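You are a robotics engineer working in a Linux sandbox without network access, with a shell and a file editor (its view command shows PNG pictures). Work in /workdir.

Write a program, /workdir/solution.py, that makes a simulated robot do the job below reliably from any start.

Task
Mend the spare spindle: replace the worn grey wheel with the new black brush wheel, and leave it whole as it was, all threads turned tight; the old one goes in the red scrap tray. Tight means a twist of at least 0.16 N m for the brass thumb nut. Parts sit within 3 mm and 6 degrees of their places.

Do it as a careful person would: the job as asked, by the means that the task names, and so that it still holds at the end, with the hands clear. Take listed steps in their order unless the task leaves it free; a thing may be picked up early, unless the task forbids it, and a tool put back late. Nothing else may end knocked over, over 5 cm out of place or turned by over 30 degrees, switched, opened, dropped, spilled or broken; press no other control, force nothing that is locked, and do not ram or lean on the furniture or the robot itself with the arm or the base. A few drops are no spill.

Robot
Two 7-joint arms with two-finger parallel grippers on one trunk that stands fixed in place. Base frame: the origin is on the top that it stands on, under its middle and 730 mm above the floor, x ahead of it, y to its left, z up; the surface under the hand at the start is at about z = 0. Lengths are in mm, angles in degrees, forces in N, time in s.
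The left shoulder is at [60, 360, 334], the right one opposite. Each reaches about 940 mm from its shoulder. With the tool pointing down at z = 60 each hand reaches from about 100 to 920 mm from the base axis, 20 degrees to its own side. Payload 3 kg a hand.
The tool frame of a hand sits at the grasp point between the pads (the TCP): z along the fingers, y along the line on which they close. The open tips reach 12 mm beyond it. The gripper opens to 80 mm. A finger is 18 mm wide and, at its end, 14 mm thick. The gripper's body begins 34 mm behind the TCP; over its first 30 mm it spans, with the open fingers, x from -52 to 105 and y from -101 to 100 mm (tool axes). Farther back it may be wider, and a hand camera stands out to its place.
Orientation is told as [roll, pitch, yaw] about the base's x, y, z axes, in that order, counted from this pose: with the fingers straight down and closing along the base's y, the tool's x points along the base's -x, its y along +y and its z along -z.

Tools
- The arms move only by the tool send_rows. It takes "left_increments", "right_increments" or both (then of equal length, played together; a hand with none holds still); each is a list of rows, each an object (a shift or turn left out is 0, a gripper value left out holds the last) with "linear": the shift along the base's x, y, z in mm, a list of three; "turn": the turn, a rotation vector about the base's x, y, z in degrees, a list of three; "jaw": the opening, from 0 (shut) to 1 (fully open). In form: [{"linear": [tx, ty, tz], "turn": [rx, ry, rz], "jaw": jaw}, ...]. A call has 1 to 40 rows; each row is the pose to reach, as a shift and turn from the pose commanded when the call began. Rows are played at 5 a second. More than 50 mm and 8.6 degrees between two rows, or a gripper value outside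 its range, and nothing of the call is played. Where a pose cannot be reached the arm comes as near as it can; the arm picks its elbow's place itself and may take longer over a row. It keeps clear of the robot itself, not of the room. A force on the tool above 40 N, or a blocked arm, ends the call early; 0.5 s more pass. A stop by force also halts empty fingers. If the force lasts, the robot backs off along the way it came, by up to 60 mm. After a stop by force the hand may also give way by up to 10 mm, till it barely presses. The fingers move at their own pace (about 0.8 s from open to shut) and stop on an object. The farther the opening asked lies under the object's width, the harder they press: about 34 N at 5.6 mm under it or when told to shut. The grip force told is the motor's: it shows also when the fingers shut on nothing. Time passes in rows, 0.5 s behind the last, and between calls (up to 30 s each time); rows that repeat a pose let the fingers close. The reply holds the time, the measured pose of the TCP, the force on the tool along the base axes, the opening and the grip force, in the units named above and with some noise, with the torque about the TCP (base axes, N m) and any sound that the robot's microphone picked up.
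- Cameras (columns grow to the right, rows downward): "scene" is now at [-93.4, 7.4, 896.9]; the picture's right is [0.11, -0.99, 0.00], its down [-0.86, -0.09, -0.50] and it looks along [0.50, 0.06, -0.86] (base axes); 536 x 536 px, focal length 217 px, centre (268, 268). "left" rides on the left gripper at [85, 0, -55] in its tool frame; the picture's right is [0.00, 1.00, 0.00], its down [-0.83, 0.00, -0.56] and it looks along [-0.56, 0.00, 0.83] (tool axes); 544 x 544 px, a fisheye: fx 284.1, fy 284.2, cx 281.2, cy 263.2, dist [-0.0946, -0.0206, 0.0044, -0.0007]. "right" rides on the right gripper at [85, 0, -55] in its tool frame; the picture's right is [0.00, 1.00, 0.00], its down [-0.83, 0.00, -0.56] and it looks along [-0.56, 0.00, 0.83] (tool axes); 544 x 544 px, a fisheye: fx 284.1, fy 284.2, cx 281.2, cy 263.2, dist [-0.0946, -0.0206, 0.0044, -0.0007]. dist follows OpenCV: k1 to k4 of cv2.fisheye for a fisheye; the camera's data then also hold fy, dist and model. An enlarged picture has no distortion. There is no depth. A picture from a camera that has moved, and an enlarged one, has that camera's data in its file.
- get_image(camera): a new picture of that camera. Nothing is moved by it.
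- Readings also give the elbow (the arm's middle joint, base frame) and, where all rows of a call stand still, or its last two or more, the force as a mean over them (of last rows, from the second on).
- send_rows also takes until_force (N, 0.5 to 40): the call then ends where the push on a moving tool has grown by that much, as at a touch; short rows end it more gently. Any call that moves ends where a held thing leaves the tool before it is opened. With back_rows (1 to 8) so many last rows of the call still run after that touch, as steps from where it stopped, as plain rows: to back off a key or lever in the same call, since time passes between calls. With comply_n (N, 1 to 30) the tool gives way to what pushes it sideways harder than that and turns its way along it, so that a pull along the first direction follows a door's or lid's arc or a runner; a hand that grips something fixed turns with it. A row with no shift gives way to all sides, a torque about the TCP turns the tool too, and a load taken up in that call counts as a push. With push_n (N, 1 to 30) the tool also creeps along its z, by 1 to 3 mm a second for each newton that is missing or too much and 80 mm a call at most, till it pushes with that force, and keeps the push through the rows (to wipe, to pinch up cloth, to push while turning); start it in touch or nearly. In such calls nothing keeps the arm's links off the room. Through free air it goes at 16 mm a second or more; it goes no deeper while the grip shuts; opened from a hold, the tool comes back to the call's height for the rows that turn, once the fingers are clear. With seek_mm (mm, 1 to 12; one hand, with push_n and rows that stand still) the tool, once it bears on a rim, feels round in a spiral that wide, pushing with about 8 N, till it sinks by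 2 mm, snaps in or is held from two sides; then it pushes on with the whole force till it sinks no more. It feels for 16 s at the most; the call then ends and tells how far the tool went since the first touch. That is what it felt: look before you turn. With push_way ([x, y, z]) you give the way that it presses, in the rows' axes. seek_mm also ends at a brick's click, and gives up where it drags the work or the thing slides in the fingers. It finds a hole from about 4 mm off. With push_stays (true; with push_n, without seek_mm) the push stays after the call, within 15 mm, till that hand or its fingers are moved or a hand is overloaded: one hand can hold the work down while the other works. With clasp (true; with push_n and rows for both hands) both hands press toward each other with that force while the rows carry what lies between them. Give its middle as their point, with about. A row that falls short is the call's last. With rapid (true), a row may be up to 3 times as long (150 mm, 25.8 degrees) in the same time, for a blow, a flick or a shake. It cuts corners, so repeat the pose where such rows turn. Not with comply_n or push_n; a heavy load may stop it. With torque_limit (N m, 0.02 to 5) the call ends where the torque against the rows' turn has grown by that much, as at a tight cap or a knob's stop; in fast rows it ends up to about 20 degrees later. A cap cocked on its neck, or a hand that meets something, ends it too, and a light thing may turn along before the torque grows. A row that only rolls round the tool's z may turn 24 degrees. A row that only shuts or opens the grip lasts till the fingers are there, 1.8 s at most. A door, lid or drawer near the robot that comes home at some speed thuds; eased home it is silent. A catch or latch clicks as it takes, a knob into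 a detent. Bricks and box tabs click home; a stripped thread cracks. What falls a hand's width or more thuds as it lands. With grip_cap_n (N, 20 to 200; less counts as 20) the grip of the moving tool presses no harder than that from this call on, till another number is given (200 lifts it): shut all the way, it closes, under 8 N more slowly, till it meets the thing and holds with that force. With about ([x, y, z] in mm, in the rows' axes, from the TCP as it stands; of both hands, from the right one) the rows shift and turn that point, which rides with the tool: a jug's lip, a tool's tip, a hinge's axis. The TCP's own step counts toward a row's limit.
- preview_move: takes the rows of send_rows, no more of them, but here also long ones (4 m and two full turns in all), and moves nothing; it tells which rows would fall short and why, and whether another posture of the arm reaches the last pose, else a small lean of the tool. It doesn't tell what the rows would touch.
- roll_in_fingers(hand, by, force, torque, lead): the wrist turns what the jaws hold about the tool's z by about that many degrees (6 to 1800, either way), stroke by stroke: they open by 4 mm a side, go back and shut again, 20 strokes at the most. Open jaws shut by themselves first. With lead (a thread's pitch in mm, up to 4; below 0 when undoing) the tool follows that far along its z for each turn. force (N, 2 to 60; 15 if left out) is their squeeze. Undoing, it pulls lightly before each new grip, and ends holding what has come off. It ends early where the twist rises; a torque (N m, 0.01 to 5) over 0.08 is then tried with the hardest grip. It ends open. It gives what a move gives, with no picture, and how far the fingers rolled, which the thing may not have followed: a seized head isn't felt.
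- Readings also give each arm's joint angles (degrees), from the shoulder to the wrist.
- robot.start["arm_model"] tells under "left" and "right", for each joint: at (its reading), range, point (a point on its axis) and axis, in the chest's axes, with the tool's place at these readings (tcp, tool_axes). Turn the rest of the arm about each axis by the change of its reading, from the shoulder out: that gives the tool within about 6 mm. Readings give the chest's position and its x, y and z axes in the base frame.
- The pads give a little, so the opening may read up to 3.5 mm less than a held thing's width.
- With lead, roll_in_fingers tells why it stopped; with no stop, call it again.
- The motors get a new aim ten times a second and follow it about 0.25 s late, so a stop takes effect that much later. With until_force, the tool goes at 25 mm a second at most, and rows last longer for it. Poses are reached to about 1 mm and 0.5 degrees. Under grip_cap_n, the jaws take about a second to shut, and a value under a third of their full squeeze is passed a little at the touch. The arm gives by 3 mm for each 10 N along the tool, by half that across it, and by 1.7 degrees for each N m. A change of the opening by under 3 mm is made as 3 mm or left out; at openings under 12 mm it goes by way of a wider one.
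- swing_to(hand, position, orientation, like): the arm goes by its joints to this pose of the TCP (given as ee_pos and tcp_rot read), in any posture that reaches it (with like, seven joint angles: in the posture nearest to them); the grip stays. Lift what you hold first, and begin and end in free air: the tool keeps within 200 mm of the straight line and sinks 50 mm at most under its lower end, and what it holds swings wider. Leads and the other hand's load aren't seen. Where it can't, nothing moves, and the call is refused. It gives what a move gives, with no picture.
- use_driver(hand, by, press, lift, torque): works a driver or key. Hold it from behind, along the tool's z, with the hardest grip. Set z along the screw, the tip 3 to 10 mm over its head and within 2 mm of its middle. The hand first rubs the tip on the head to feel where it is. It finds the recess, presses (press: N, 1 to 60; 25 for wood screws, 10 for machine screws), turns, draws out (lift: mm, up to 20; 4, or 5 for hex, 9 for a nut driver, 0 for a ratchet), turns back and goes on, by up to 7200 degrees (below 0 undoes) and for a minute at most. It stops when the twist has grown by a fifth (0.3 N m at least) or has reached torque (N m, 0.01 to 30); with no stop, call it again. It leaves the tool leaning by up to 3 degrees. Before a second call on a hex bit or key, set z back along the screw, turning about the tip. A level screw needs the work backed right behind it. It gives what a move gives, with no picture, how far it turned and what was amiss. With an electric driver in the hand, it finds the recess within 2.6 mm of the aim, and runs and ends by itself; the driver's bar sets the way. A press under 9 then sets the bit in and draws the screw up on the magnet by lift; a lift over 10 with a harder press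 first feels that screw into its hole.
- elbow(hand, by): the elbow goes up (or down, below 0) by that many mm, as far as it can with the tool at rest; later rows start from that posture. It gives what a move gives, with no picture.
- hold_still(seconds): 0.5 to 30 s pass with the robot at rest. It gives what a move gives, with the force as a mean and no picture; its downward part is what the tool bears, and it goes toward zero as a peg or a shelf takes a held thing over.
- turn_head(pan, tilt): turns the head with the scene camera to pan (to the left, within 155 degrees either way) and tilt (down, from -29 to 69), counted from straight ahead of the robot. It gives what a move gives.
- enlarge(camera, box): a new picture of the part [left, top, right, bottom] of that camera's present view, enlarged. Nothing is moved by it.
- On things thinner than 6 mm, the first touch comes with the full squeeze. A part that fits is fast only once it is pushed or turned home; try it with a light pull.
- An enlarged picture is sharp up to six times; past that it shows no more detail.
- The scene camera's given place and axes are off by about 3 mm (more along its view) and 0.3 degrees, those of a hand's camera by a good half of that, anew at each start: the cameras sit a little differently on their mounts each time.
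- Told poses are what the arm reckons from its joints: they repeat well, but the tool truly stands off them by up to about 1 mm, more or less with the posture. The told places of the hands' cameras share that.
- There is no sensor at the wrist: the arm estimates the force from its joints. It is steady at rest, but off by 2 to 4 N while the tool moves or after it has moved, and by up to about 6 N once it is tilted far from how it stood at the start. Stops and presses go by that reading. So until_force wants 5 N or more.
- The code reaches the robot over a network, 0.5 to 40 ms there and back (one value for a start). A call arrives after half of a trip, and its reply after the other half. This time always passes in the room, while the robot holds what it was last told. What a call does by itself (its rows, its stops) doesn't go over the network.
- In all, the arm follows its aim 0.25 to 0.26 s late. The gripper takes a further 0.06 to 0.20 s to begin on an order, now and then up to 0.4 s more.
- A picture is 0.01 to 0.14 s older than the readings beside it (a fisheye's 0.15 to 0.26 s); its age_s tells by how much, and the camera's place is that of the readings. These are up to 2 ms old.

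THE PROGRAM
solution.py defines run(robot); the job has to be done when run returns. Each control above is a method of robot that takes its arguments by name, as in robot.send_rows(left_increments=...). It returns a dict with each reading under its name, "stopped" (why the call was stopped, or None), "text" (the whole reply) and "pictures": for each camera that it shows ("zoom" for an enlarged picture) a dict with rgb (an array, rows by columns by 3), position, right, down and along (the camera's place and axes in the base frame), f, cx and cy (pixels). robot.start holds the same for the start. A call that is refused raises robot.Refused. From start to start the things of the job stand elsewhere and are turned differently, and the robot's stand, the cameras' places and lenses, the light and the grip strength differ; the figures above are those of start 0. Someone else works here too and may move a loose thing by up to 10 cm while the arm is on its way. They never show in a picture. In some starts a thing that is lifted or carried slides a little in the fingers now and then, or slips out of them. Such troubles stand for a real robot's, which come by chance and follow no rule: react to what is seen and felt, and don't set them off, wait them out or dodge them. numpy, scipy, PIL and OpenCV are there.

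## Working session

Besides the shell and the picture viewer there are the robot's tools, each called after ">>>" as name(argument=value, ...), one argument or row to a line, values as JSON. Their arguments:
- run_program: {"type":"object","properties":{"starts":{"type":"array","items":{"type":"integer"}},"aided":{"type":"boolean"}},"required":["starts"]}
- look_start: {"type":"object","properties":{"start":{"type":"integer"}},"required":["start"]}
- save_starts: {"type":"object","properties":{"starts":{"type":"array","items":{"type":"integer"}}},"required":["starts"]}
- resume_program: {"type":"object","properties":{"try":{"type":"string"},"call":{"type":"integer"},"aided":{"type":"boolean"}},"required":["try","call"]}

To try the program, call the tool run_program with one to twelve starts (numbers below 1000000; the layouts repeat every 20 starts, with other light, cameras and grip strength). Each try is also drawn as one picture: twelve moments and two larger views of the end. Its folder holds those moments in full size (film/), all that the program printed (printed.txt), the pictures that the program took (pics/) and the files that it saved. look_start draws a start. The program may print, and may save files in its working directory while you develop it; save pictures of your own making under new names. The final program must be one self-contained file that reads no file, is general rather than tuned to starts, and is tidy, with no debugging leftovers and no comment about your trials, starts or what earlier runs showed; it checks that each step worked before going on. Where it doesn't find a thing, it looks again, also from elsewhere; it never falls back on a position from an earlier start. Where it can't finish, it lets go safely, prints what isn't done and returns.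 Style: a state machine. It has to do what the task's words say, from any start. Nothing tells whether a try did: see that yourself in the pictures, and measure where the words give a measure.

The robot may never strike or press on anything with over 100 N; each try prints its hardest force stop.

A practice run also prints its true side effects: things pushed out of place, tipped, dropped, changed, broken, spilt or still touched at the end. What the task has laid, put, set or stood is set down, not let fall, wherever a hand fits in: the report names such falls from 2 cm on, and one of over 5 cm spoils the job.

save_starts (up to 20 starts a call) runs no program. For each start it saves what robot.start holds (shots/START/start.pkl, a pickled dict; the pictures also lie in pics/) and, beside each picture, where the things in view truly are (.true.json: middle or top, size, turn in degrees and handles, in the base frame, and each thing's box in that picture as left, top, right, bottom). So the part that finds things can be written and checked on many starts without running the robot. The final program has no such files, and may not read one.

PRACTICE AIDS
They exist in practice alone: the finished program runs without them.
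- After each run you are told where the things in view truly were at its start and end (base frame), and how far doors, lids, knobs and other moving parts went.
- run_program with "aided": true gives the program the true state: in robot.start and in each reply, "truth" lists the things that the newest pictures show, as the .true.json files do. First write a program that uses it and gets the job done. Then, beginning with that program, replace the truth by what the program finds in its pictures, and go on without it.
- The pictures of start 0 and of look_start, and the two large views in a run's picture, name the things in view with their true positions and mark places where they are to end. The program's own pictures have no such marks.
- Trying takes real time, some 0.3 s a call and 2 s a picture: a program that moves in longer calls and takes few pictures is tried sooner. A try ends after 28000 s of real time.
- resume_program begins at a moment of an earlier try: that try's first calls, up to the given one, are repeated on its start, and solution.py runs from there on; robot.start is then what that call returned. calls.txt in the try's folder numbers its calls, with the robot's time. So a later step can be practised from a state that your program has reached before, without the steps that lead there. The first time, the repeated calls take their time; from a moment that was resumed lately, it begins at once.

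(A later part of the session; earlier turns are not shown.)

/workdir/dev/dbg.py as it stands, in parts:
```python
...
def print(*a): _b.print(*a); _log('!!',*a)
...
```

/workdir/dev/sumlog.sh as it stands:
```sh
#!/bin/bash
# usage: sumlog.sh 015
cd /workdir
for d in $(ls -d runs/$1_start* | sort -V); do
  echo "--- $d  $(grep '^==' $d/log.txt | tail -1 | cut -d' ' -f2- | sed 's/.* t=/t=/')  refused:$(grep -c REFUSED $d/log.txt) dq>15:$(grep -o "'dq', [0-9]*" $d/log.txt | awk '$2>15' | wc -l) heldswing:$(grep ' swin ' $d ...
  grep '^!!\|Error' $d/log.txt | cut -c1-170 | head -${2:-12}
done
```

```bash
cd /workdir && sed -n 1561,1889p solution.py
```

```text
        """Turns the nut up its thread, stroke by stroke, till a light pull lifts it."""
        hand, rise = self.main, PITCH * self.STROKE / 360.0
        top = self.reach_for_nut()
        while top < SHAFT_TIP_Z + NUT.height + 3.0:
            hand.shut_on(NUT)
            if self.nut_lifts(top):
                return self.lift_off
            self.turn_nut(self.STROKE, rise)
            top += rise
            if self.nut_lifts(top):
                return self.lift_off
            hand.set_jaw(self.AJAR)
            hand.roll(-self.STROKE)
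        raise Trouble('the nut has not come free')

    def nut_lifts(self, top):
        """Whether the gripped nut, with its top at this height, is near the shaft's end and follows a light pull."""
        if top < SHAFT_TIP_Z + NUT.height - 3.0:
            return False
        hand, grip = self.main, at(self.axis[NUT.lean], top + NUT.grip)
        hand.play(hand.path([grip + 1.5 * UP], hand.SLIDE_STEP) * 3)
        if hand.feel_to(grip[2] + 6.0, 6.0, 1.0):
            return True
        hand.play(hand.path([grip], hand.SLIDE_STEP))
        return False

    def reach_for_nut(self):
        """Sets the open fingers round the nut on its thread. Gives the height of its top."""
        hand = self.main
        self.stand_at_spindle(NUT.lean)
        top = self.gauge_nut()
        hand.travel(at(self.axis[NUT.lean], top + 16.0), jaw=self.AJAR)
        if not hand.feel_to(top + NUT.grip, 10.0, hand.SLIDE_STEP):
            raise Trouble('the fingers met something beside the nut')
        return top

    def turn_nut(self, angle, rise):
        if self.main.roll(angle, rise):
            raise Trouble('the stroke was stopped')

    def take_off(self):
        """Grips the uppermost part by its hub."""
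        hand, part = self.main, self.part
        self.stand_at_spindle(LEAN)
        z = seated_top(part) + part.grip
        hand.travel(hand.place_for(self.axis[LEAN], SHAFT_TIP_Z + 22.0))
        if not hand.feel_to(z, 12.0, hand.SLIDE_STEP) and hand.position[2] > z + 2.0 + 2.0 * self.setbacks:
            raise Trouble('the hand met something beside the shaft')
        try:
            hand.shut_on(part)
        except Trouble:
            self.bench.false_leads.append((self.bench.stack.pop(), hand.position))
            raise
        self.bench.false_leads.clear()
        return self.lift_off

    def lift_off(self):
        """Draws the gripped part up the shaft and off it."""
        hand, part = self.main, self.bench.stack.pop()
        hand.held = part
        if not hand.slide(SHAFT_TIP_Z + part.height + part.grip + 6.0):
            hand.slide(seated_top(part) + part.grip + 3.0)
            hand.set_jaw(1.0)
            self.bench.stack.append(part)
            raise Trouble(f'the {part.name} sticks on the shaft')
        return self.choose

    # ---- states that move loose parts

    def park(self):
        """Stands the held part on a free place of the table, from which the main hand can take it again."""
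        hand, part, bench = self.hand, self.hand.held, self.bench
        lean = hand.lean if hand.firm else righting(part, hand.cant, (hand.lean, *LEANS))[0]
        for later_leans in ((part.lean,), PLAIN_LEANS):
            place = self.carry_to_free_place(lean, later_leans)
            if place is not None:
                break
        else:
            raise Trouble(f'no free place for the {part.name} is in reach')
        if not self.set_down(0.0):
            bench.taken.append(place)
            raise Trouble('something lies on the place')
        bench.loose[part] = at(place, part.height)
        if hand.firm:
            self.see_loose(part)
        bench.mark(part, fallen=not hand.firm)
        return self.choose

    def scrap(self):
        """Lays the worn wheel in the tray."""
        hand, bench = self.hand, self.bench
        z = TRAY_FLOOR + GREY.height + GREY.grip
        azimuths = hand.azimuth + np.arange(-180.0, 181.0, 15.0)
        ease = self.planner.carries(hand.stance, GREY, np.tile(bench.tray, (len(azimuths), 1)), azimuths, z, ('tray',))
        order = np.argsort(np.abs(azimuths - hand.azimuth) / 400.0 - ease)
        if self.carry_to([(bench.tray, azimuths[i]) for i in order if ease[i] > Planner.LEAST_EASE], z) is None:
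            stances = self.planner.stances([hand.side], bench.tray, z, [hand.lean], ('tray', GREY), hand.joints)
            if not stances:
                return self.park
            self.stand(stances, bench.tray, z)
        hand.travel(hand.place_for(bench.tray, z + HOVER))
        if self.see_tray() > 25.0:
            hand.rise()
            return self.scrap
        hand.travel(hand.place_for(bench.tray, z + HOVER))
        if not self.set_down(TRAY_FLOOR):
            hand.firm = self.setbacks % 2 == 0
            raise Trouble('the worn wheel met something over the tray')
        bench.loose[GREY] = at(bench.tray, TRAY_FLOOR + GREY.height)
        bench.mark(GREY, fallen=False)
        self.see_loose(GREY)
        self.see_tray()
        self.scrapped = bench.in_tray(bench.loose[GREY], GREY)
        return self.choose

    def pick_up(self):
        """Takes a loose part: with the main hand as it is to be fitted, or else in any way, to stand it elsewhere."""
        part, bench = self.part, self.bench
        top = bench.loose[part]
        z, stances = top[2] + part.grip, self.main_stances(part, top, [part.lean])
        if not stances or self.setbacks % 3 == 2:
            stances = self.planner.stances(self.hands, top, z, PLAIN_LEANS, (part,))
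            if not self.setbacks:
                stances.sort(key=lambda stance: stance.side != self.main.side or stance.ease < Planner.FAIR_EASE)
        elif part is not GREY:
            stances[:15] = sorted(stances[:15], key=lambda stance: self.way_to_spindle(stance, part)[1] < 0.3)
        stance, hand = self.stand(stances, top[:2], z), self.hand
        if self.see_loose(part) > 25.0:
            return self.pick_up
        hand.way_out, top = stance.place, bench.loose[part]
        hand.travel(hand.place_for(top, top[2] + part.grip + HOVER))
        view, seen = self.gauge(part, top, 12.0, (-8.0, -4.0, 0.0, 4.0, 8.0))
        if seen is None:
            bench.mark(part, fallen=True)
            raise Trouble(f'the {part.name} is not under the hand')
        top = seen if abs(seen[2] - top[2]) > (2.5 if hand is self.main else 5.0) else along_ray(view, seen, top[2])
        self.grasp(top + part.grip * UP)
        hand.rise()
        return self.choose

    # ---- states that put the spindle together

    def over_shaft(self):
        """Sets the held part's bore just over the shaft's tip. Gives the way from the TCP to its top."""
        hand, part = self.main, self.main.held
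        azimuth, ease = self.way_to_spindle(hand.stance, part)
        goals = [(self.axis[part.lean], azimuth)] if ease > Planner.LEAST_EASE else []
        if self.carry_to(goals, seated_top(part) + part.grip) is None:
            self.stand_at_spindle(part.lean)
            if part is NUT:
                hand.roll(self.STROKE, turn=hand.ROW_TURN)
        usual = -hand.place_for(np.zeros(2), part.grip)
        _, top = self.gauge(part, hand.position + usual, 10.0, np.arange(-10.0, 5.0, 2.0))
        if top is None or length((top - hand.position - usual) / [5.0, 5.0, 9.0]) > 1.0:
            hand.firm = False
            raise Trouble(f'the {part.name} has shifted in the fingers')
        offset = top - hand.position
        hand.travel(at(self.axis[part.lean], SHAFT_TIP_Z + part.height + 4.0) - offset)
        return offset

    def put_on(self):
        """Slides the held part down the shaft to its seat."""
        hand, part = self.main, self.main.held
        seat = seated_top(part) - self.over_shaft()[2]
        over = hand.aim
        for nudge in [np.zeros(3), *(1.5 * heading(np.arange(0.0, 360.0, 90.0)))]:
            if nudge.any():
                hand.travel(at(hand.aim, over[2]), over + nudge)
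            if hand.feel_to(over[2] - 12.0, 7.0, hand.TOUCH_STEP):
                break
        else:
            hand.firm = False
            raise Trouble(f'the {part.name} does not go over the shaft')
        if hand.slide(seat + 4.0):
            hand.feel_to(seat - 1.0, 6.0, hand.TOUCH_STEP)
        if hand.position[2] > seat + 11.0:
            hand.firm = False
            raise Trouble(f'the {part.name} sticks on the shaft')
        hand.set_jaw(1.0)
        self.bench.stack.append(part)
        hand.travel(at(hand.aim, max(hand.aim[2] + 15.0, SHAFT_TIP_Z)))
        _, top = self.gauge(part, at(self.axis[LEAN], seated_top(part)), 4.0, (0.0, 3.0, 6.0, 9.0), bore=False)
        if top is not None and top[2] > seated_top(part) + 5.0:
            self.bench.stack.pop()
            self.bench.loose[part] = top
            self.bench.mark(part, fallen=True)
            raise Trouble(f'the {part.name} is not down on its seat')
        hand.rise()
        return self.choose

    def start_nut(self):
        """Sets the nut on the shaft and turns it till a light pull no longer lifts it."""
        hand = self.main
        self.over_shaft()
        hand.feel_to(hand.aim[2] - 8.0, 5.0, 1.0)
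        hand.roll(-self.STROKE, pivot=self.axis[NUT.lean], turn=12.0, push_n=5.0)
        if hand.feel_to(hand.aim[2] + 5.0, 6.0, 1.0):
            hand.firm = self.setbacks % 2 == 0
            raise Trouble('the thread has not caught')
        hand.set_jaw(self.AJAR)
        self.bench.stack.append(NUT)
        return self.choose

    def tighten(self):
        """Runs the nut down, and twists it till the wrist has felt the twist twice over."""
        hand, fall = self.main, PITCH * self.STROKE / 360.0
        top = self.reach_for_nut()
        while top > NUT_TOP_Z + 1.0:
            share = min(1.0, (top - NUT_TOP_Z - 0.7) / fall)
            hand.roll(share * self.STROKE)
            hand.shut_on(NUT)
            self.turn_nut(-share * self.STROKE, -share * fall)
            top -= share * fall
            hand.set_jaw(self.AJAR)
        felt = 0
        for _ in range(8):
            reply = self.link.call('roll_in_fingers', hand=hand.side, by=180.0, force=40.0, torque=self.TWIST,
                                   lead=PITCH)
            hand.take_stock()
            felt = felt + 1 if 'twist' in (reply['stopped'] or '') else 0
            if felt == 2:
                self.tight = True
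                hand.set_jaw(1.0)
                return self.choose
        raise Trouble('the nut has not come tight')

    def inspect(self):
        """Checks that the nut is as low as it was, and that the worn wheel still lies in the tray."""
        bench = self.bench
        self.stand_at_spindle(NUT.lean)
        excess = self.gauge_nut() - NUT_TOP_Z
        if excess > 1.5:
            self.tight = False
            raise Trouble(f'the nut stands {excess:.1f} mm too high')
        self.stand_to_see(bench.loose[GREY], GREY)
        self.see_tray()
        self.scrapped, self.inspected = False, True
        self.see_loose(GREY)
        self.scrapped = bench.in_tray(bench.loose[GREY], GREY)
        return self.choose

    # ---- states for parts that have slipped out of the fingers

    def search(self):
        """Looks for a part that is not where it was known to be. One that seems to be on its seat is felt for."""
        part, bench = self.part, self.bench
        at_spindle = length(self.hand.aim[:2] - bench.spindle) < 120.0
        bench.mark(part, fallen=True)
        self.link.call('hold_still', seconds=2.0)
        on_table = (self.spot_flat(part, *shot, (0.0, PLATE_HEIGHT)) or self.spot_anyhow(part, *shot)
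                    for shot in self.search_views())
        if at_spindle and self.spot_on_spindle(part) or any(on_table) or self.spot_on_spindle(part):
            return self.take_off if part in bench.stack else self.choose
        bench.false_leads.clear()
        raise (DeadEnd if self.setbacks else Trouble)(f'the {part.name} is not seen')

    def examine(self):
        """Makes out how a part lies, and whether it can stay there."""
        part, bench = self.part, self.bench
        bench.hemmed_in.discard(part)
        try:
            top, axis = bench.settled(part, *self.look_round(part))
        except Trouble:
            bench.false_leads.append((part, bench.loose.pop(part)))
            raise
        bench.false_leads.clear()
        bench.loose[part], upright = top, axis[2] > 0.985
        if part is GREY:
            self.scrapped = abs(axis[2]) > 0.9 and bench.in_tray(top, part)
        if upright and bench.on_shaft(top, part):
            del bench.loose[part]
            bench.stack.append(part)
        elif not (part is GREY and self.scrapped or upright and self.planner.room(part, at(top, 0.0)) > 5.0):
            if part.disc_colour and axis[2] < -0.35:
                raise (DeadEnd if self.setbacks else Trouble)(f'the {part.name} lies upside down')
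            self.lie = top - axis * (-3.0 if part.disc_colour else part.hub_height / 2), axis
            return self.fetch
        bench.mark(part, fallen=False)
        return self.choose

    def fetch(self):
        """Takes a part that does not lie flat and free, so as to set it down the better.

        Where the hand has no room for that, the spindle has to be cleared first.
        """
        part, (point, axis), bench = self.part, self.lie, self.bench
        stances = self.planner.rightings(part, point, axis)
        if bench.stack and not stances:
            bench.hemmed_in.add(part)
            return self.choose
        stance = self.stand(stances, point[:2], point[2])
        hand, point = self.hand, point + stance.shift
        hand.way_out = stance.place
        hand.travel(hand.place_for(point, min(point[2] + HOVER + part.radius, CARRY_Z)), jaw=stance.jaw)
        self.grasp(point, axis)
        hand.rise()
        return self.choose

    # ---- states for when things go wrong, and for the end

    def recover(self):
        """Gets the hand clear after a step that went wrong."""
        hand = self.hand
        if not hand.held:
            hand.set_jaw(min(1.0, (hand.width + 16.0) / 80.0))
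        if hand.aim[2] < CARRY_Z - 15.0:
            at_shaft = length(hand.aim[:2] - self.bench.spindle) < 20.0
            hand.slide(CARRY_Z - 10.0 if at_shaft else hand.aim[2] + 15.0)
        hand.rise()
        return self.choose

    def finish(self):
        """Puts down what is held, takes the hands clear, and tells what is not done."""
        for step in (self.recover, self.park, lambda: self.set_down(0.0), self.rest_arms):
            try:
                if self.hand.held or step in (self.recover, self.rest_arms):
                    step()
            except Trouble as trouble:
                print(f'finish: {trouble}')
        undone = [f'the {part.name} is not on the spindle' for part in MENDED if part not in self.bench.stack]
        if not self.scrapped:
            undone.append('the worn wheel is not in the tray')
        if not self.tight:
            undone.append('the nut is not tight')
        print('Not done: ' + '; '.join(undone) if undone else 'The spindle is mended.')


def run(robot):
    Job(robot).run()
```

>>> run_program(
  starts=[1010,1011,1012,1013,1014,1015,1016,1017,1018,1019],
)

```text
start 1010: the program ran to its end; ended at 744 s after 500 calls; force stops 0; side effects: none; picture: runs/040_start1010/film.png
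truly, at the start (base frame, mm): black brush wheel middle [289.0, -499.0, 15.0], turned 14.0 degrees; brown brush wheel middle [285.0, -145.0, 85.0], turned -90.0 degrees; calico mop middle [285.0, -145.0, 131.0], turned -90.0 degrees; clamp flange middle [285.0, -145.0, 151.0], turned -90.0 degrees; brass thumb nut middle [285.0, -145.0, 164.0], turned -90.0 degrees; worn grey wheel middle [285.0, -145.0, 55.0], turned -90.0 degrees; spindle scrap top [375.0, 185.0, 4.0], turned -90.0 degrees; leaflet middle [563.0, -142.0, 133.0], turned -105.0 degrees
truly, at the end (base frame, mm): black brush wheel middle [286.0, -145.0, 55.0], turned 25.0 degrees; brown brush wheel middle [285.0, -145.0, 85.0], turned -89.0 degrees; calico mop middle [285.0, -145.0, 131.0], turned -90.0 degrees; clamp flange middle [285.0, -145.0, 151.0], turned -80.0 degrees; brass thumb nut middle [285.0, -145.0, 164.0], turned 19.0 degrees; worn grey wheel middle [372.0, 183.0, 19.0], turned -90.0 degrees; spindle scrap top [375.0, 185.0, 4.0], turned -90.0 degrees
pick_up: the brass thumb nut slipped out
The spindle is mended.

start 1011: the program ran to its end; ended at 654 s after 447 calls; force stops 0; side effects: none; picture: runs/040_start1011/film.png
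truly, at the start (base frame, mm): black brush wheel middle [278.0, -286.0, 15.0], turned -119.0 degrees; brown brush wheel middle [285.0, -95.0, 85.0], turned -90.0 degrees; calico mop middle [285.0, -95.0, 131.0], turned -90.0 degrees; clamp flange middle [285.0, -95.0, 151.0], turned -90.0 degrees; brass thumb nut middle [285.0, -95.0, 164.0], turned -90.0 degrees; worn grey wheel middle [285.0, -95.0, 55.0], turned -90.0 degrees; spindle scrap top [375.0, 235.0, 4.0], turned -90.0 degrees; leaflet middle [577.0, -120.0, 133.0], turned -83.0 degrees
truly, at the end (base frame, mm): black brush wheel middle [285.0, -95.0, 55.0], turned -115.0 degrees; brown brush wheel middle [285.0, -95.0, 85.0], turned -86.0 degrees; calico mop middle [285.0, -95.0, 131.0], turned -85.0 degrees; clamp flange middle [285.0, -96.0, 151.0], turned -101.0 degrees; brass thumb nut middle [285.0, -95.0, 164.0], turned -120.0 degrees; worn grey wheel middle [373.0, 234.0, 19.0], turned -90.0 degrees; spindle scrap top [375.0, 235.0, 4.0], turned -90.0 degrees
lift_off: the clamp flange slipped out
The spindle is mended.

start 1012: the program ran to its end; ended at 633 s after 434 calls; force stops 0; side effects: none; picture: runs/040_start1012/film.png
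truly, at the start (base frame, mm): black brush wheel middle [111.0, -218.0, 15.0], turned 70.0 degrees; brown brush wheel middle [235.0, 5.0, 85.0], turned -90.0 degrees; calico mop middle [235.0, 5.0, 131.0], turned -90.0 degrees; clamp flange middle [235.0, 5.0, 151.0], turned -90.0 degrees; brass thumb nut middle [235.0, 5.0, 164.0], turned -90.0 degrees; worn grey wheel middle [235.0, 5.0, 55.0], turned -90.0 degrees; spindle scrap top [325.0, 335.0, 4.0], turned -90.0 degrees; leaflet middle [510.0, 12.0, 133.0], turned -96.0 degrees; red scrap tray middle [325.0, 335.0, 15.0], turned -90.0 degrees
truly, at the end (base frame, mm): black brush wheel middle [235.0, 5.0, 55.0], turned 44.0 degrees; brown brush wheel middle [235.0, 5.0, 85.0], turned -90.0 degrees; red spacer middle [236.0, 5.0, 108.0], turned -90.0 degrees; calico mop middle [236.0, 5.0, 131.0], turned -90.0 degrees; clamp flange middle [235.0, 5.0, 151.0], turned -80.0 degrees; brass thumb nut middle [235.0, 5.0, 164.0], turned -41.0 degrees; worn grey wheel middle [322.0, 335.0, 19.0], turned -75.0 degrees; spindle scrap top [325.0, 335.0, 4.0], turned -90.0 degrees
The spindle is mended.

start 1013: the program ran to its end; ended at 626 s after 431 calls; force stops 0; side effects: none; picture: runs/040_start1013/film.png
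truly, at the start (base frame, mm): black brush wheel middle [266.0, -272.0, 15.0], turned -67.0 degrees; brown brush wheel middle [285.0, -95.0, 85.0], turned -90.0 degrees; calico mop middle [285.0, -95.0, 131.0], turned -90.0 degrees; clamp flange middle [285.0, -95.0, 151.0], turned -90.0 degrees; brass thumb nut middle [285.0, -95.0, 164.0], turned -90.0 degrees; worn grey wheel middle [285.0, -95.0, 55.0], turned -90.0 degrees; spindle scrap top [375.0, 235.0, 4.0], turned -90.0 degrees; leaflet middle [606.0, -195.0, 133.0], turned -85.0 degrees; red scrap tray middle [375.0, 235.0, 15.0], turned -90.0 degrees
truly, at the end (base frame, mm): black brush wheel middle [285.0, -95.0, 55.0], turned -57.0 degrees; brown brush wheel middle [286.0, -95.0, 85.0], turned -80.0 degrees; calico mop middle [286.0, -95.0, 131.0], turned -100.0 degrees; clamp flange middle [285.0, -95.0, 151.0], turned -90.0 degrees; brass thumb nut middle [285.0, -95.0, 164.0], turned -150.0 degrees; worn grey wheel middle [370.0, 237.0, 19.0], turned -90.0 degrees; spindle scrap top [375.0, 235.0, 4.0], turned -90.0 degrees
The spindle is mended.

start 1014: the program ran to its end; ended at 648 s after 436 calls; force stops 0; side effects: none; picture: runs/040_start1014/film.png
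truly, at the start (base frame, mm): black brush wheel middle [267.0, -194.0, 15.0], turned -64.0 degrees; brown brush wheel middle [235.0, -45.0, 85.0], turned -90.0 degrees; calico mop middle [235.0, -45.0, 131.0], turned -90.0 degrees; clamp flange middle [235.0, -45.0, 151.0], turned -90.0 degrees; brass thumb nut middle [235.0, -45.0, 164.0], turned -90.0 degrees; worn grey wheel middle [235.0, -45.0, 55.0], turned -90.0 degrees; spindle scrap top [325.0, 285.0, 4.0], turned -90.0 degrees; leaflet middle [486.0, -74.0, 133.0], turned -88.0 degrees; red scrap tray middle [325.0, 285.0, 15.0], turned -90.0 degrees
truly, at the end (base frame, mm): black brush wheel middle [235.0, -45.0, 55.0], turned 6.0 degrees; brown brush wheel middle [235.0, -45.0, 85.0], turned -79.0 degrees; calico mop middle [235.0, -46.0, 131.0], turned -80.0 degrees; clamp flange middle [235.0, -45.0, 151.0], turned -90.0 degrees; brass thumb nut middle [235.0, -45.0, 164.0], turned -171.0 degrees; worn grey wheel middle [321.0, 283.0, 19.0], turned -105.0 degrees; spindle scrap top [325.0, 285.0, 4.0], turned -90.0 degrees
The spindle is mended.

start 1015: the program ran to its end; ended at 641 s after 431 calls; force stops 0; side effects: none; picture: runs/040_start1015/film.png
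truly, at the start (base frame, mm): black brush wheel middle [272.0, -266.0, 15.0], turned 27.0 degrees; brown brush wheel middle [235.0, -45.0, 85.0], turned -90.0 degrees; calico mop middle [235.0, -45.0, 131.0], turned -90.0 degrees; clamp flange middle [235.0, -45.0, 151.0], turned -90.0 degrees; brass thumb nut middle [235.0, -45.0, 164.0], turned -90.0 degrees; worn grey wheel middle [235.0, -45.0, 55.0], turned -90.0 degrees; spindle scrap top [325.0, 285.0, 4.0], turned -90.0 degrees; leaflet middle [513.0, -53.0, 133.0], turned -92.0 degrees; red scrap tray middle [325.0, 285.0, 15.0], turned -90.0 degrees
truly, at the end (base frame, mm): black brush wheel middle [235.0, -45.0, 55.0], turned -4.0 degrees; brown brush wheel middle [235.0, -45.0, 85.0], turned -90.0 degrees; calico mop middle [236.0, -45.0, 131.0], turned -80.0 degrees; clamp flange middle [235.0, -44.0, 151.0], turned -79.0 degrees; brass thumb nut middle [235.0, -45.0, 164.0], turned -110.0 degrees; worn grey wheel middle [320.0, 284.0, 19.0], turned -75.0 degrees; spindle scrap top [325.0, 285.0, 4.0], turned -90.0 degrees
The spindle is mended.

start 1016: the program ran to its end; ended at 634 s after 436 calls; force stops 1, the hardest at 40 N; side effects: none; picture: runs/040_start1016/film.png
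truly, at the start (base frame, mm): black brush wheel middle [234.0, -224.0, 15.0], turned 107.0 degrees; brown brush wheel middle [185.0, -45.0, 85.0], turned -90.0 degrees; calico mop middle [185.0, -45.0, 131.0], turned -90.0 degrees; clamp flange middle [185.0, -45.0, 151.0], turned -90.0 degrees; brass thumb nut middle [185.0, -45.0, 164.0], turned -90.0 degrees; worn grey wheel middle [185.0, -45.0, 55.0], turned -90.0 degrees; spindle scrap top [275.0, 285.0, 4.0], turned -90.0 degrees; leaflet middle [475.0, -213.0, 133.0], turned -85.0 degrees
truly, at the end (base frame, mm): black brush wheel middle [185.0, -45.0, 55.0], turned 137.0 degrees; brown brush wheel middle [185.0, -45.0, 85.0], turned -90.0 degrees; red spacer middle [185.0, -45.0, 108.0], turned -90.0 degrees; calico mop middle [185.0, -46.0, 131.0], turned 70.0 degrees; clamp flange middle [185.0, -45.0, 151.0], turned -90.0 degrees; brass thumb nut middle [185.0, -45.0, 164.0], turned -135.0 degrees; worn grey wheel middle [271.0, 286.0, 19.0], turned -105.0 degrees; spindle scrap top [275.0, 285.0, 4.0], turned -90.0 degrees
The spindle is mended.

start 1017: the program ran to its end; ended at 774 s after 536 calls; force stops 0; side effects: none; picture: runs/040_start1017/film.png
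truly, at the start (base frame, mm): black brush wheel middle [337.0, -343.0, 15.0], turned 106.0 degrees; brown brush wheel middle [235.0, -195.0, 85.0], turned -90.0 degrees; calico mop middle [235.0, -195.0, 131.0], turned -90.0 degrees; clamp flange middle [235.0, -195.0, 151.0], turned -90.0 degrees; brass thumb nut middle [235.0, -195.0, 164.0], turned -90.0 degrees; worn grey wheel middle [235.0, -195.0, 55.0], turned -90.0 degrees; spindle scrap top [325.0, 135.0, 4.0], turned -90.0 degrees; leaflet middle [523.0, -200.0, 133.0], turned -92.0 degrees
truly, at the end (base frame, mm): black brush wheel middle [235.0, -195.0, 55.0], turned -174.0 degrees; brown brush wheel middle [235.0, -195.0, 85.0], turned -77.0 degrees; calico mop middle [235.0, -194.0, 131.0], turned -80.0 degrees; clamp flange middle [235.0, -195.0, 151.0], turned -90.0 degrees; brass thumb nut middle [235.0, -195.0, 164.0], turned -102.0 degrees; worn grey wheel middle [321.0, 135.0, 19.0], turned -90.0 degrees; spindle scrap top [325.0, 135.0, 4.0], turned -90.0 degrees
lift_off: the brown brush wheel slipped out
pick_up: the brass thumb nut is not under the hand
The spindle is mended.

start 1018: the program ran to its end; ended at 689 s after 475 calls; force stops 0; side effects: none; picture: runs/040_start1018/film.png
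truly, at the start (base frame, mm): black brush wheel middle [280.0, -274.0, 15.0], turned -180.0 degrees; brown brush wheel middle [235.0, -45.0, 85.0], turned -90.0 degrees; calico mop middle [235.0, -45.0, 131.0], turned -90.0 degrees; clamp flange middle [235.0, -45.0, 151.0], turned -90.0 degrees; brass thumb nut middle [235.0, -45.0, 164.0], turned -90.0 degrees; worn grey wheel middle [235.0, -45.0, 55.0], turned -90.0 degrees; spindle scrap top [325.0, 285.0, 4.0], turned -90.0 degrees; leaflet middle [502.0, -202.0, 133.0], turned -93.0 degrees
truly, at the end (base frame, mm): black brush wheel middle [235.0, -45.0, 55.0], turned 140.0 degrees; brown brush wheel middle [235.0, -46.0, 85.0], turned -89.0 degrees; calico mop middle [235.0, -45.0, 131.0], turned -90.0 degrees; clamp flange middle [236.0, -45.0, 151.0], turned -79.0 degrees; brass thumb nut middle [235.0, -45.0, 164.0], turned -61.0 degrees; worn grey wheel middle [322.0, 284.0, 19.0], turned -90.0 degrees; spindle scrap top [325.0, 285.0, 4.0], turned -90.0 degrees
pick_up: the brown brush wheel slipped out
The spindle is mended.

start 1019: the program ran to its end; ended at 683 s after 472 calls; force stops 0; side effects: none; picture: runs/040_start1019/film.png
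truly, at the start (base frame, mm): black brush wheel middle [252.0, -357.0, 15.0], turned 124.0 degrees; brown brush wheel middle [285.0, -145.0, 85.0], turned -90.0 degrees; calico mop middle [285.0, -145.0, 131.0], turned -90.0 degrees; clamp flange middle [285.0, -145.0, 151.0], turned -90.0 degrees; brass thumb nut middle [285.0, -145.0, 164.0], turned -90.0 degrees; worn grey wheel middle [285.0, -145.0, 55.0], turned -90.0 degrees; spindle scrap top [375.0, 185.0, 4.0], turned -90.0 degrees; leaflet middle [512.0, -200.0, 133.0], turned -84.0 degrees
truly, at the end (base frame, mm): black brush wheel middle [285.0, -145.0, 55.0], turned 155.0 degrees; brown brush wheel middle [285.0, -145.0, 85.0], turned -85.0 degrees; calico mop middle [285.0, -145.0, 131.0], turned -50.0 degrees; clamp flange middle [285.0, -145.0, 151.0], turned -89.0 degrees; brass thumb nut middle [285.0, -145.0, 164.0], turned 80.0 degrees; worn grey wheel middle [373.0, 183.0, 19.0], turned -89.0 degrees; spindle scrap top [375.0, 185.0, 4.0], turned -90.0 degrees
The spindle is mended.
```

```bash
cd /workdir && grep -n -i -E "force|stopp" runs/040_start1016/calls.txt | head -40; echo; head -c 1500 runs/040_start1016/calls.txt; echo; cat dev/sl.sh
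```

```text
1 2.2 s swing_to
2 3.9 s swing_to
3 5.0 s turn_head
4 6.0 s hold_still
5 6.0 s get_image
6 6.0 s get_image
7 6.0 s get_image
8 13.2 s enlarge
9 13.2 s enlarge
10 13.2 s enlarge
11 13.3 s enlarge
12 13.3 s enlarge
13 13.3 s enlarge
14 13.3 s enlarge
15 13.3 s enlarge
16 13.4 s enlarge
17 22.9 s swing_to
18 22.9 s preview_move
19 24.0 s send_rows
20 25.0 s hold_still
21 25.0 s enlarge
22 25.8 s send_rows
23 26.8 s hold_still
24 26.9 s enlarge
25 29.1 s send_rows
26 30.1 s hold_still
27 30.1 s enlarge
28 31.1 s send_rows
29 32.1 s hold_still
30 32.1 s enlarge
31 34.4 s send_rows
32 35.4 s hold_still
33 35.4 s enlarge
34 36.2 s send_rows
35 36.2 s preview_move
36 37.5 s send_rows
37 43.7 s swing_to
38 43.7 s preview_move
39 44.8 s send_rows
40 45.5 s send_rows
41 46.5 s hold_still
42 46.5 s enlarge
43 47.5 s send_rows
44 47.5 s preview_move
45 48.8 s send_rows
46 54.9 s swing_to
47 54.9 s preview_move
48 56.0 s send_rows
49 57.0 s hold_still
50 57.0 s enlarge
51 58.3 s send_rows
52 59.6 s send_rows
53 60.9 s send_rows
54 63.9 s send_rows
55 65.0 s send_rows
56 67.9 s send_rows
57 69.2 s send_rows
58 72.1 s send_rows
59 73.6 s send_rows
60 76.5 s send_rows
61 77.8 s send_rows
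62 80.7 s send_rows
63 81.8 s send_rows
64 84.7 s send_rows
65 86.0 s send_rows
66 89.0 s send_rows
67 90.1 s send_rows
68 93.1 s send_rows
69 94.9 s send_rows
70 97.8 s send_rows
71 98.9 s send_rows
72 101.8 s send_rows
73 103.1 s send_rows
74 106.0 s send_rows
75 107.2 s send_rows
76 108.2 s send_rows
77 10
#!/bin/bash
cd /workdir; dev/sumlog.sh $1 ${2:-30} | grep -v 'TRUTH brass thumb nut .*164.0\] tilt 0' | sed 's/!! //; s/brass thumb //; s/ brush wheel//; s/clamp //; s/calico //; s/red spacer/spacer/; s/worn grey wheel/grey/; s/\.0\b//g; s/ hand \[.*//; s/ bearing -\?[0-9]*//; s/  */ /g; s/ refused:0//; s/ dq>15:[0-9]*//; s/ heldswing:[0-9]*//; s/ 40N:0//; s/ leant:0//' | grep -v '^TRUTH' 
```

View /workdir/runs/040_start1016/film.png

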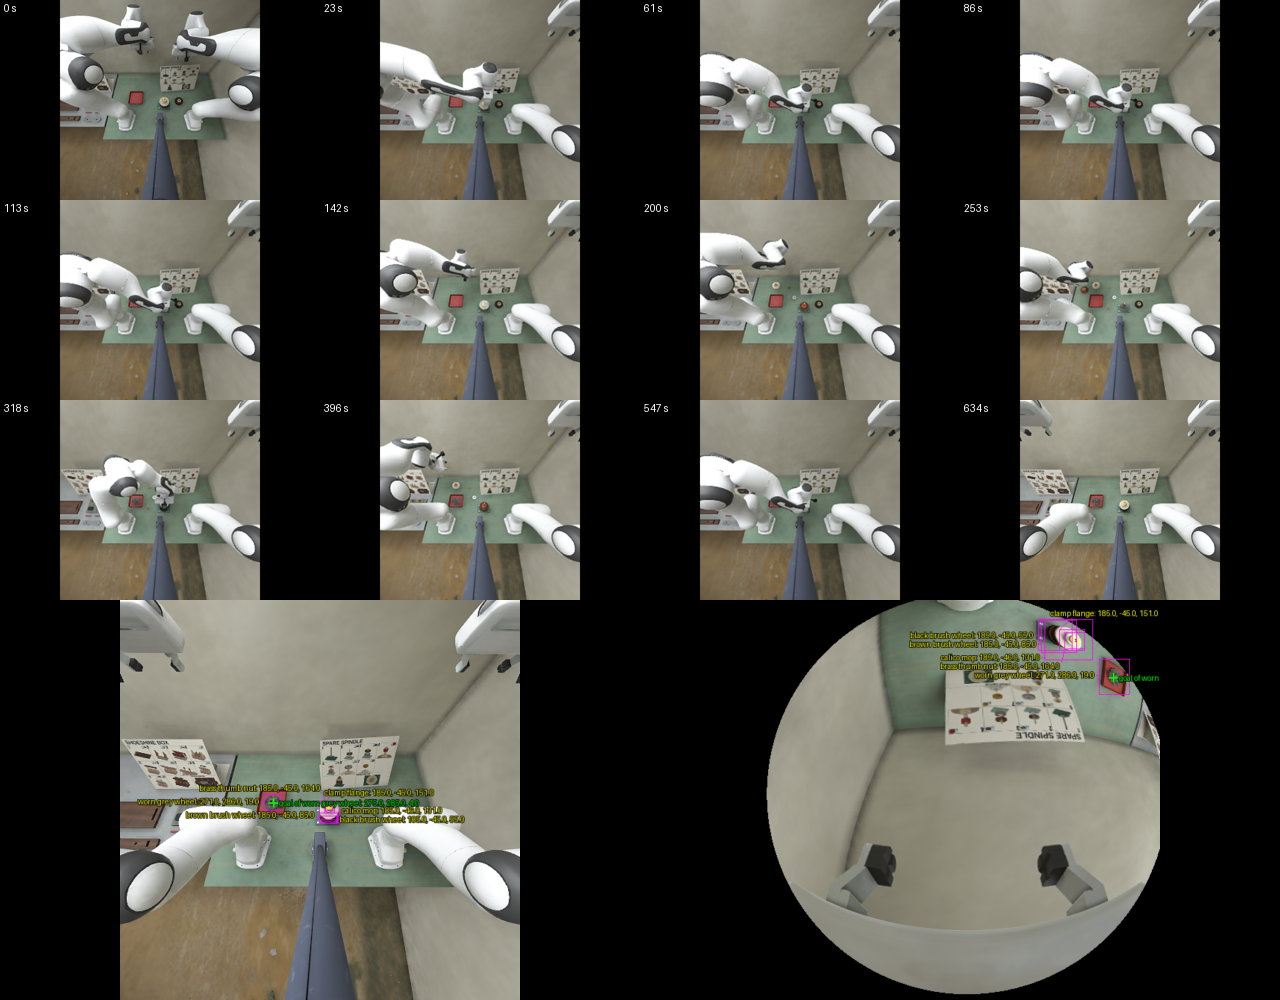

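```bash
cd /workdir && python3 - <<'E'
import re
def load(p):
    L=[l.split() for l in open(p) if l.strip()]
    out=[];t0=0
    for n,t,_,name,*r in L:
        out.append((int(n),float(t)-t0,name,' '.join(r)));t0=float(t)
    return out
ab={'send_rows':'r','hold_still':'h','enlarge':'e','preview_move':'p','swing_to':'S','get_image':'g','turn_head':'t','roll_in_fingers':'ROLL'}
c=load('runs/040_start1016/calls.txt')
s=''
for n,d,name,r in c:
    if n%20==1: s+=f'\n{n:3d}: '
    s+=ab[name]+(f'{d:.1f}' if name in('send_rows','swing_to','roll_in_fingers') else '')+(f'[{r}]' if r else '')+' '
print(s)
E
ls -d runs/*start16 runs/*start116 runs/*start136 runs/*start156 runs/*start176 runs/*start216 runs/*start236 runs/*start256 runs/*start276 runs/*start296 runs/*start316 runs/*start36 2>/dev/null; cat dev/build.sh; cat dev/sumlog.sh
```

```text
  1: S2.2 S1.7 t h g g g e e e e e e e e e S9.5 p r1.1 h 
 21: e r0.8 h e r2.2 h e r1.0 h e r2.3 h e r0.8 p r1.3 S6.2 p r1.1 r0.7 
 41: h e r1.0 p r1.3 S6.1 p r1.1 h e r1.3 r1.3 r1.3 r3.0 r1.1 r2.9 r1.3 r2.9 r1.5 r2.9 
 61: r1.3 r2.9 r1.1 r2.9 r1.3 r3.0 r1.1 r3.0 r1.8 r2.9 r1.1 r2.9 r1.3 r2.9 r1.2 r1.0 r0.8 r1.1 r3.0 r1.1 
 81: r1.1 r1.2 r0.8 r2.9 r1.1 r1.3 r0.7 r1.1 r2.9 r1.3 r1.1 r1.1 r0.7 r2.9 r1.1 r1.5 r0.7 p r3.3 r1.9 
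101: r2.3 r1.4 r1.3 r1.8 h e p r1.1 S1.8 p r1.1 r0.7 r1.7 r1.8 r1.7 p r2.2 r1.9 r2.3 r1.1 
121: r1.3 r1.7 h e p r1.1 S1.6 p r1.1 r0.7 r2.1 r1.8 r2.9 p r4.4 r1.7 r2.3 r1.1 r1.3 r1.5 
141: h e p r1.3 S3.0 p r1.1 r0.7 r3.3 r1.5 r3.5 p r2.1 r1.9 r2.3 r1.1 r1.5 r1.7 h e 
161: p r1.1 S1.7 p r1.1 r0.8 r3.9 r1.8 r4.7 p r5.1 r1.7 r2.3 r1.4 r1.3 r1.5 h e p r1.3 
181: S3.1 p r1.2 r0.7 r5.1 r1.6 r5.9 p r3.3 r1.7 h g r0.9 r0.7 r2.3 r1.1 r1.3 r1.5 h e 
201: h g p r1.3 S2.9 p r1.2 h e r1.3 h e r0.8 r1.5 r1.1 r1.3 r1.5 r2.1 p r1.9 
221: h e r0.9 r2.1 r5.1 r1.4 r1.3 r1.1 h e r1.0 p r1.2 S2.7 S1.6 p r1.1 h e r1.5 
241: h e r0.8 r1.5 r1.1 r1.5 r1.5 r1.9 p r5.1 h e r0.8 r2.1 r3.9 r1.5 r1.3 r0.9 h e 
261: r1.0 p r1.1 S1.7 p r1.1 h e r1.4 h e r0.8 r1.5 r1.1 r1.5 r1.5 r2.1 p r2.0 h 
281: e r1.0 r2.1 r2.7 r1.4 r1.5 r0.9 h e r1.0 p r1.2 S2.4 p r1.1 h e r1.4 h e 
301: r0.8 r1.5 r1.1 r1.8 r1.5 r1.9 p r4.7 h e r0.8 r2.1 r2.1 r1.6 r1.2 r0.8 h e r0.9 p 
321: r1.1 S1.5 p r1.1 h e r1.3 h e r0.8 r1.5 r1.1 r1.8 r1.5 r2.1 p r2.1 h e r1.0 
341: r2.1 r0.9 r1.7 r1.3 r0.7 h e r1.0 p r1.1 S4.5 p r1.1 h e r1.5 h e r0.8 r1.5 
361: r1.1 r1.5 r1.5 r2.2 p r4.3 h e r1.0 r1.6 r5.2 r1.4 r1.1 r0.9 p r1.2 S2.2 p r1.1 h 
381: e r1.3 r1.3 r2.9 r1.3 r3.0 r1.0 r3.0 r1.8 r2.9 r1.5 r2.9 r1.8 r2.9 r1.3 r2.9 r1.6 r2.9 r1.2 r3.0 
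401: r1.3 r2.9 r1.5 r1.7 r1.3 r1.7 r1.3 ROLL27.1 ROLL6.2 ROLL12.1 ROLL11.9 r0.9 r0.9 p r1.3 S1.8 p r1.1 h e 
421: p r1.1 S5.0 S2.0 S2.3 p r1.2 h g h e r1.0 p r1.3 S3.3 S1.1 
runs/016_start36
runs/034_start276
#!/bin/bash
cd /workdir; cat src/[a-z]_*.py > solution.py
if [ "$1" = dbg ]; then cat dev/dbg.py >> solution.py; fi
python3 -c "import ast;ast.parse(open('solution.py').read())" && wc -l solution.py
#!/bin/bash
# usage: sumlog.sh 015
cd /workdir
for d in $(ls -d runs/$1_start* | sort -V); do
  echo "--- $d  $(grep '^==' $d/log.txt | tail -1 | cut -d' ' -f2- | sed 's/.* t=/t=/')  refused:$(grep -c REFUSED $d/log.txt) dq>15:$(grep -o "'dq', [0-9]*" $d/log.txt | awk '$2>15' | wc -l) heldswing:$(grep ' swin ' $d/log.txt | grep -c 'ff [1-9][0-9]') 40N:$(grep -c 'passed its limit' $d/log.txt) leant:$(grep -c 'leant' $d/log.txt)"
  grep '^!!\|Error' $d/log.txt | cut -c1-170 | head -${2:-12}
done
```

```bash
cd /workdir && grep -l 'passed its limit' runs/*/log.txt | head -30; grep -h 'passed its limit' runs/0[23]*/log.txt | cut -c1-330 | head -20; echo; for s in 1010 1011 1012 1013 1014 1015 1016 1017 1018 1019; do python3 - $s <<'E'
import sys
L=[l.split() for l in open(f'runs/040_start{sys.argv[1]}/calls.txt') if l.strip()]
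t0=0;o=[]
for n,t,_,name,*r in L:
    if name=='roll_in_fingers': o.append(f'{n}:{float(t)-t0:.1f}')
    t0=float(t)
print(sys.argv[1],o)
E
done; cat dev/dbg.py | head -80
```

```text
runs/014_start5/log.txt
runs/029_start226/log.txt
runs/033_start249/log.txt
runs/033_start250/log.txt
runs/033_start252/log.txt
runs/036_start284/log.txt
  #130 184s send l  p [235.3, -194.4, 179.6] F [-0.2, 0.7, 0.7] w 35.3 ff 33.9  stops so far: 1, the hardest at 40 N | stopped in row 8 (left hand): the force on the tool passed its limit at 40 N (the readings are from after the stop); the commanded
  #164 232s send l  p [234.5, -195.0, 182.8] F [0.0, -0.4, 1.4] w 34.6 ff 33.8  stops so far: 2, the hardest at 40 N | stopped in row 8 (left hand): the force on the tool passed its limit at 40 N (the readings are from after the stop); the commanded
  #180 250s send l  p [234.6, -195.1, 179.4] F [0.0, -1.6, 0.2] w 34.6 ff 33.7  stops so far: 3, the hardest at 40 N | stopped in row 8 (left hand): the force on the tool passed its limit at 40 N (the readings are from after the stop); the commanded
  #208 288s send l  p [234.6, -194.7, 182.6] F [0.6, -0.9, -0.5] w 35.0 ff 34.1  stops so far: 4, the hardest at 40 N | stopped in row 11 (left hand): the force on the tool passed its limit at 40 N (the readings are from after the stop); the commande
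  #224 308s send l  p [234.4, -195.7, 179.4] F [-0.6, -1.9, 0.1] w 34.6 ff 33.9  stops so far: 5, the hardest at 40 N | stopped in row 9 (left hand): the force on the tool passed its limit at 40 N (the readings are from after the stop); the commanded
  #587 751s send l  p [285.2, 4.7, 170.4] F [0.6, 1.0, 2.2] w 35.0 ff 38.4  stops so far: 1, the hardest at 40 N | stopped in row 7 (left hand): the force on the tool passed its limit at 40 N (the readings are from after the stop); the commanded
  #594 774s send l  p [284.8, -145.0, 170.8] F [-1.4, -0.1, -1.1] w 35.0 ff 39.1  stops so far: 1, the hardest at 40 N | stopped in row 7 (left hand): the force on the tool passed its limit at 40 N (the readings are from after the stop); the commanded
  #589 737s send l  p [325.1, 161.1, 52.9] F [2.7, 0.2, -7.3] w 46.8 ff 43.7  stops so far: 1, the hardest at 62 N | stopped in row 2 (left hand): the force on the tool passed its limit at 62 N (the readings are from after the stop); the commanded
!! pick_up: the left hand was stopped on its way (stopped in row 2 (left hand): the force on the tool passed its limit at 62 N (the readings are from after the stop); the commanded pose is now the measured one)
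  #694 865s send l  p [325.8, 162.9, 49.5] F [0.0, 2.2, -2.2] w 46.1 ff 44.5  stops so far: 2, the hardest at 62 N | stopped in row 3 (left hand): the force on the tool passed its limit at 44 N (the readings are from after the stop); the commanded
!! pick_up: the left hand was stopped on its way (stopped in row 3 (left hand): the force on the tool passed its limit at 44 N (the readings are from after the stop); the commanded pose is now the measured one)
  #22 25s send l  p [251.2, -261.9, 30.1] F [0.8, 0.6, 1.9] w 80.0 ff 0.0  stops so far: 1, the hardest at 40 N | stopped in row 2 (left hand): the force on the tool passed its limit at 40 N (the readings are from after the stop); the commanded
!! sight_shaft: the left hand was stopped on its way (stopped in row 2 (left hand): the force on the tool passed its limit at 40 N (the readings are from after the stop); the commanded pose is now the measured one)
  #65 81s send l {'until_force': 6.0} p [268.9, -349.8, 23.5] F [0.9, 1.0, -1.0] w 0.0 ff 20.8  stops so far: 2, the hardest at 40 N | stopped in row 18 (left hand): the force on the tool passed its limit at 40 N (the readings are from after the stop); the commande

1010 ['476:24.1', '477:23.5', '478:12.6']
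1011 ['423:24.3', '424:24.0', '425:13.2']
1012 ['407:17.3', '408:22.2', '409:12.1']
1013 ['407:24.1', '408:22.1', '409:12.2']
1014 ['409:17.4', '410:25.1', '411:12.3']
1015 ['404:17.3', '405:25.7', '406:12.2']
1016 ['408:27.1', '409:6.2', '410:12.1', '411:11.9']
1017 ['511:17.4', '512:24.9', '513:12.4']
1018 ['448:17.3', '449:23.4', '450:13.5']
1019 ['449:25.8', '450:12.3']


# ======== development harness ========
import time as _time, pickle as _pickle, traceback as _tb, builtins as _b
_LOG=open('log.txt','w'); _T={}; _N=[0]; _J=[None]; _DATA=[]
np.set_printoptions(precision=1,suppress=True,linewidth=200)
def _log(*a): _b.print(*a,file=_LOG,flush=True)
def print(*a): _b.print(*a); _log('!!',*a)
def _true(name):
    t=_T.get(name)
    return None if t is None else (np.array([*t['centre'][:2],t['foot_top_z'][1]]),t['tilt'])
_call=Link.call
def _dcall(self,name,**k):
    _N[0]+=1
    try: r=_call(self,name,**k)
    except Trouble as e: _log('  #%d'%_N[0],name,'REFUSED',e); _N[0]-=0; raise
    t=r.get('truth')
    if t and r.get('pictures'):
        _T.update({x['name']:x for x in (t['things'] if isinstance(t,dict) else t)})
    if name in('send_rows','swing_to','roll_in_fingers'):
        side=k.get('hand') or ('left' if 'left_increments' in k else 'right')
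        ex=[l for l in r['text'].split('\n') if not l.startswith(('left_','right_','chest','head','clock','left joints','right joints','taken'))]
        opt={a:b for a,b in k.items() if a in('until_force','push_n','torque_limit','seek_mm')}
        _log('  #%d %.0fs %s %s'%(_N[0],r['clock'],name[:4],side[0]),opt or '','p',r[side+'_ee_pos'],'F',r[side+'_ft_force'],'w',r[side+'_width'],'ff',r[side+'_finger_force'],('q',[round(x) for x in r[side+'_joint angles']],'dq',round(np.abs(np.array(k['like'])-r[side+'_joint angles']).max())) if name=='swing_to' else '',' | '.join(e[:130] for e in ex if not e.startswith('stops so far') or r['stopped']))
    elif name=='preview_move' and any('short' in x for x in r): _log('  #%d preview'%_N[0],r['text'][:200])
    return r
Link.call=_dcall
def _wrap_seen(name):
    f=globals()[name]
    def g(view,part,centre,*a,**k):
        t=_time.process_time(); out=f(view,part,centre,*a,**k); tr=_true(part.name)
        _log('    %s #%d %s %.2f'%(name,_N[0],part.name,out[0]),out[1],'err',tr and out[1]-tr[0],'tilt',tr and tr[1],'%.1fs'%(_time.process_time()-t))
        _DATA.append(dict(png=cv2.imencode('.png',view.picture['rgb'][...,::-1])[1] if _J[0].now in('search',) or out[0]<0.6 else None,f=name,call=_N[0],part=part.name,pic={a:b for a,b in view.picture.items() if a!='rgb'},pos=view.position,centre=centre,args=[x for x in a if not callable(x)],out=out,truth=dict(_T),state=_J[0].now,held=bool(_J[0].hand.held),tool=_J[0].hand.tool,tcp=_J[0].hand.position))
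        return out
    globals()[name]=g
_wrap_seen('gauge_top'); _wrap_seen('spot_part'); _wrap_seen('spot_patch')
_fp=fit_pose
def _png(v): return dict(png=cv2.imencode('.png',v.picture['rgb'][...,::-1])[1],pic={a:b for a,b in v.picture.items() if a!='rgb'},pos=v.position)
def fit_pose(views,part,guess,floors):
    out=_fp(views,part,guess,floors); t=_T.get(part.name)
    _log('!! fit_pose #%d %s %.2f'%(_N[0],part.name,out[0]),out[1]-out[2]*part.height/2,'tilt %.0f bearing %.0f'%(np.degrees(np.arccos(out[2][2])),bearing(out[2])),'true',t and (t['centre'],t['tilt']))
    _DATA.append(dict(f='fit_pose',views=[_png(v) for v in views],part=part.name,guess=guess,out=out,truth=dict(_T),call=_N[0])); return out
_st=spot_tray
def spot_tray(view,centre,reach):
    out=_st(view,centre,reach); t=_T.get('spindle scrap')
    _log('    spot_tray #%d %.2f'%(_N[0],out[0]),out[1],out[2],'err',t and out[1][:2]-t['top'][:2]); return out
def _wrap_state(name):
    f=getattr(Job,name)
    def g(self):
        self.now=name; _log('== %s %s t=%.0f call %d'%(name,self.part and self.part.name,self.link.readings['clock'],_N[0])); return f(self)
    g.__name__=name; setattr(Job,name,g)
for _n in 'survey sight_shaft lay_out undo_nut take_off lift_off park scrap pick_up put_on start_nut tighten inspect search examine fetch recover finish'.split(): _wrap_state(_n)
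_rec=Job.recover
def _recover(self):
    out=_rec(self)
    if _T and self.part is not None and not self.hand.held and self.now!='finish':
        r=self.link.robot.get_image(camera=self.hand.side); _N[0]+=1
        for x in (r['truth']['things'] if isinstance(r['truth'],dict) else r['truth']):
            if x['name']==self.part.name: _log('!! TRUTH',x['name'],x['centre'],'tilt',x['tilt'],x['foot_top_z'],'hand',self.hand.position)
    return out
_recover.__name__='recover'; Job.recover=_recover
def run(robot):
    j=_J[0]=Job(robot); j.now=''
    try: j.run()
    except Exception: _b.print(_tb.format_exc()[-900:]); _log(_tb.format_exc())
    _pickle.dump(_DATA,open('data.pkl','wb'))
```

```bash
cd /workdir && cp solution.py dev/final_040.py && cat > solution.py <<'E'
def brief(r):
    return ' | '.join(l[:170] for l in r['text'].split('\n') if not l.startswith(('left_','right_','chest','head','clock','left joints','right joints','taken')))
def nut(robot):
    t=robot.get_image(camera='left').get('truth')
    t=t['things'] if isinstance(t,dict) else t
    return [{k:v for k,v in x.items() if 'turn' in k or k=='centre'} for x in t if 'nut' in x['name']]
def run(robot):
    print('408:',brief(robot.start))
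    for i in range(3):
        r=robot.roll_in_fingers(hand='left',by=180.0,force=40.0,torque=0.3,lead=1.75)
        print(409+i,brief(r))
    print(nut(robot))
    r=robot.send_rows(left_increments=[{'jaw':0.0}]*4)
    r=robot.hold_still(seconds=1.0); print('shut',r['left_width'],r['left_torque'],nut(robot))
    for way,name,n in((-1,'tighter',3),(1,'looser',10)):
        for i in range(n):
            robot.send_rows(left_increments=[{'turn':[0,0,way*1.0]}]*2)
            r=robot.hold_still(seconds=1.0)
            print(name,r['left_tcp_rot'][2],r['left_torque'][2],nut(robot))
E
```

```text
(no output)
```

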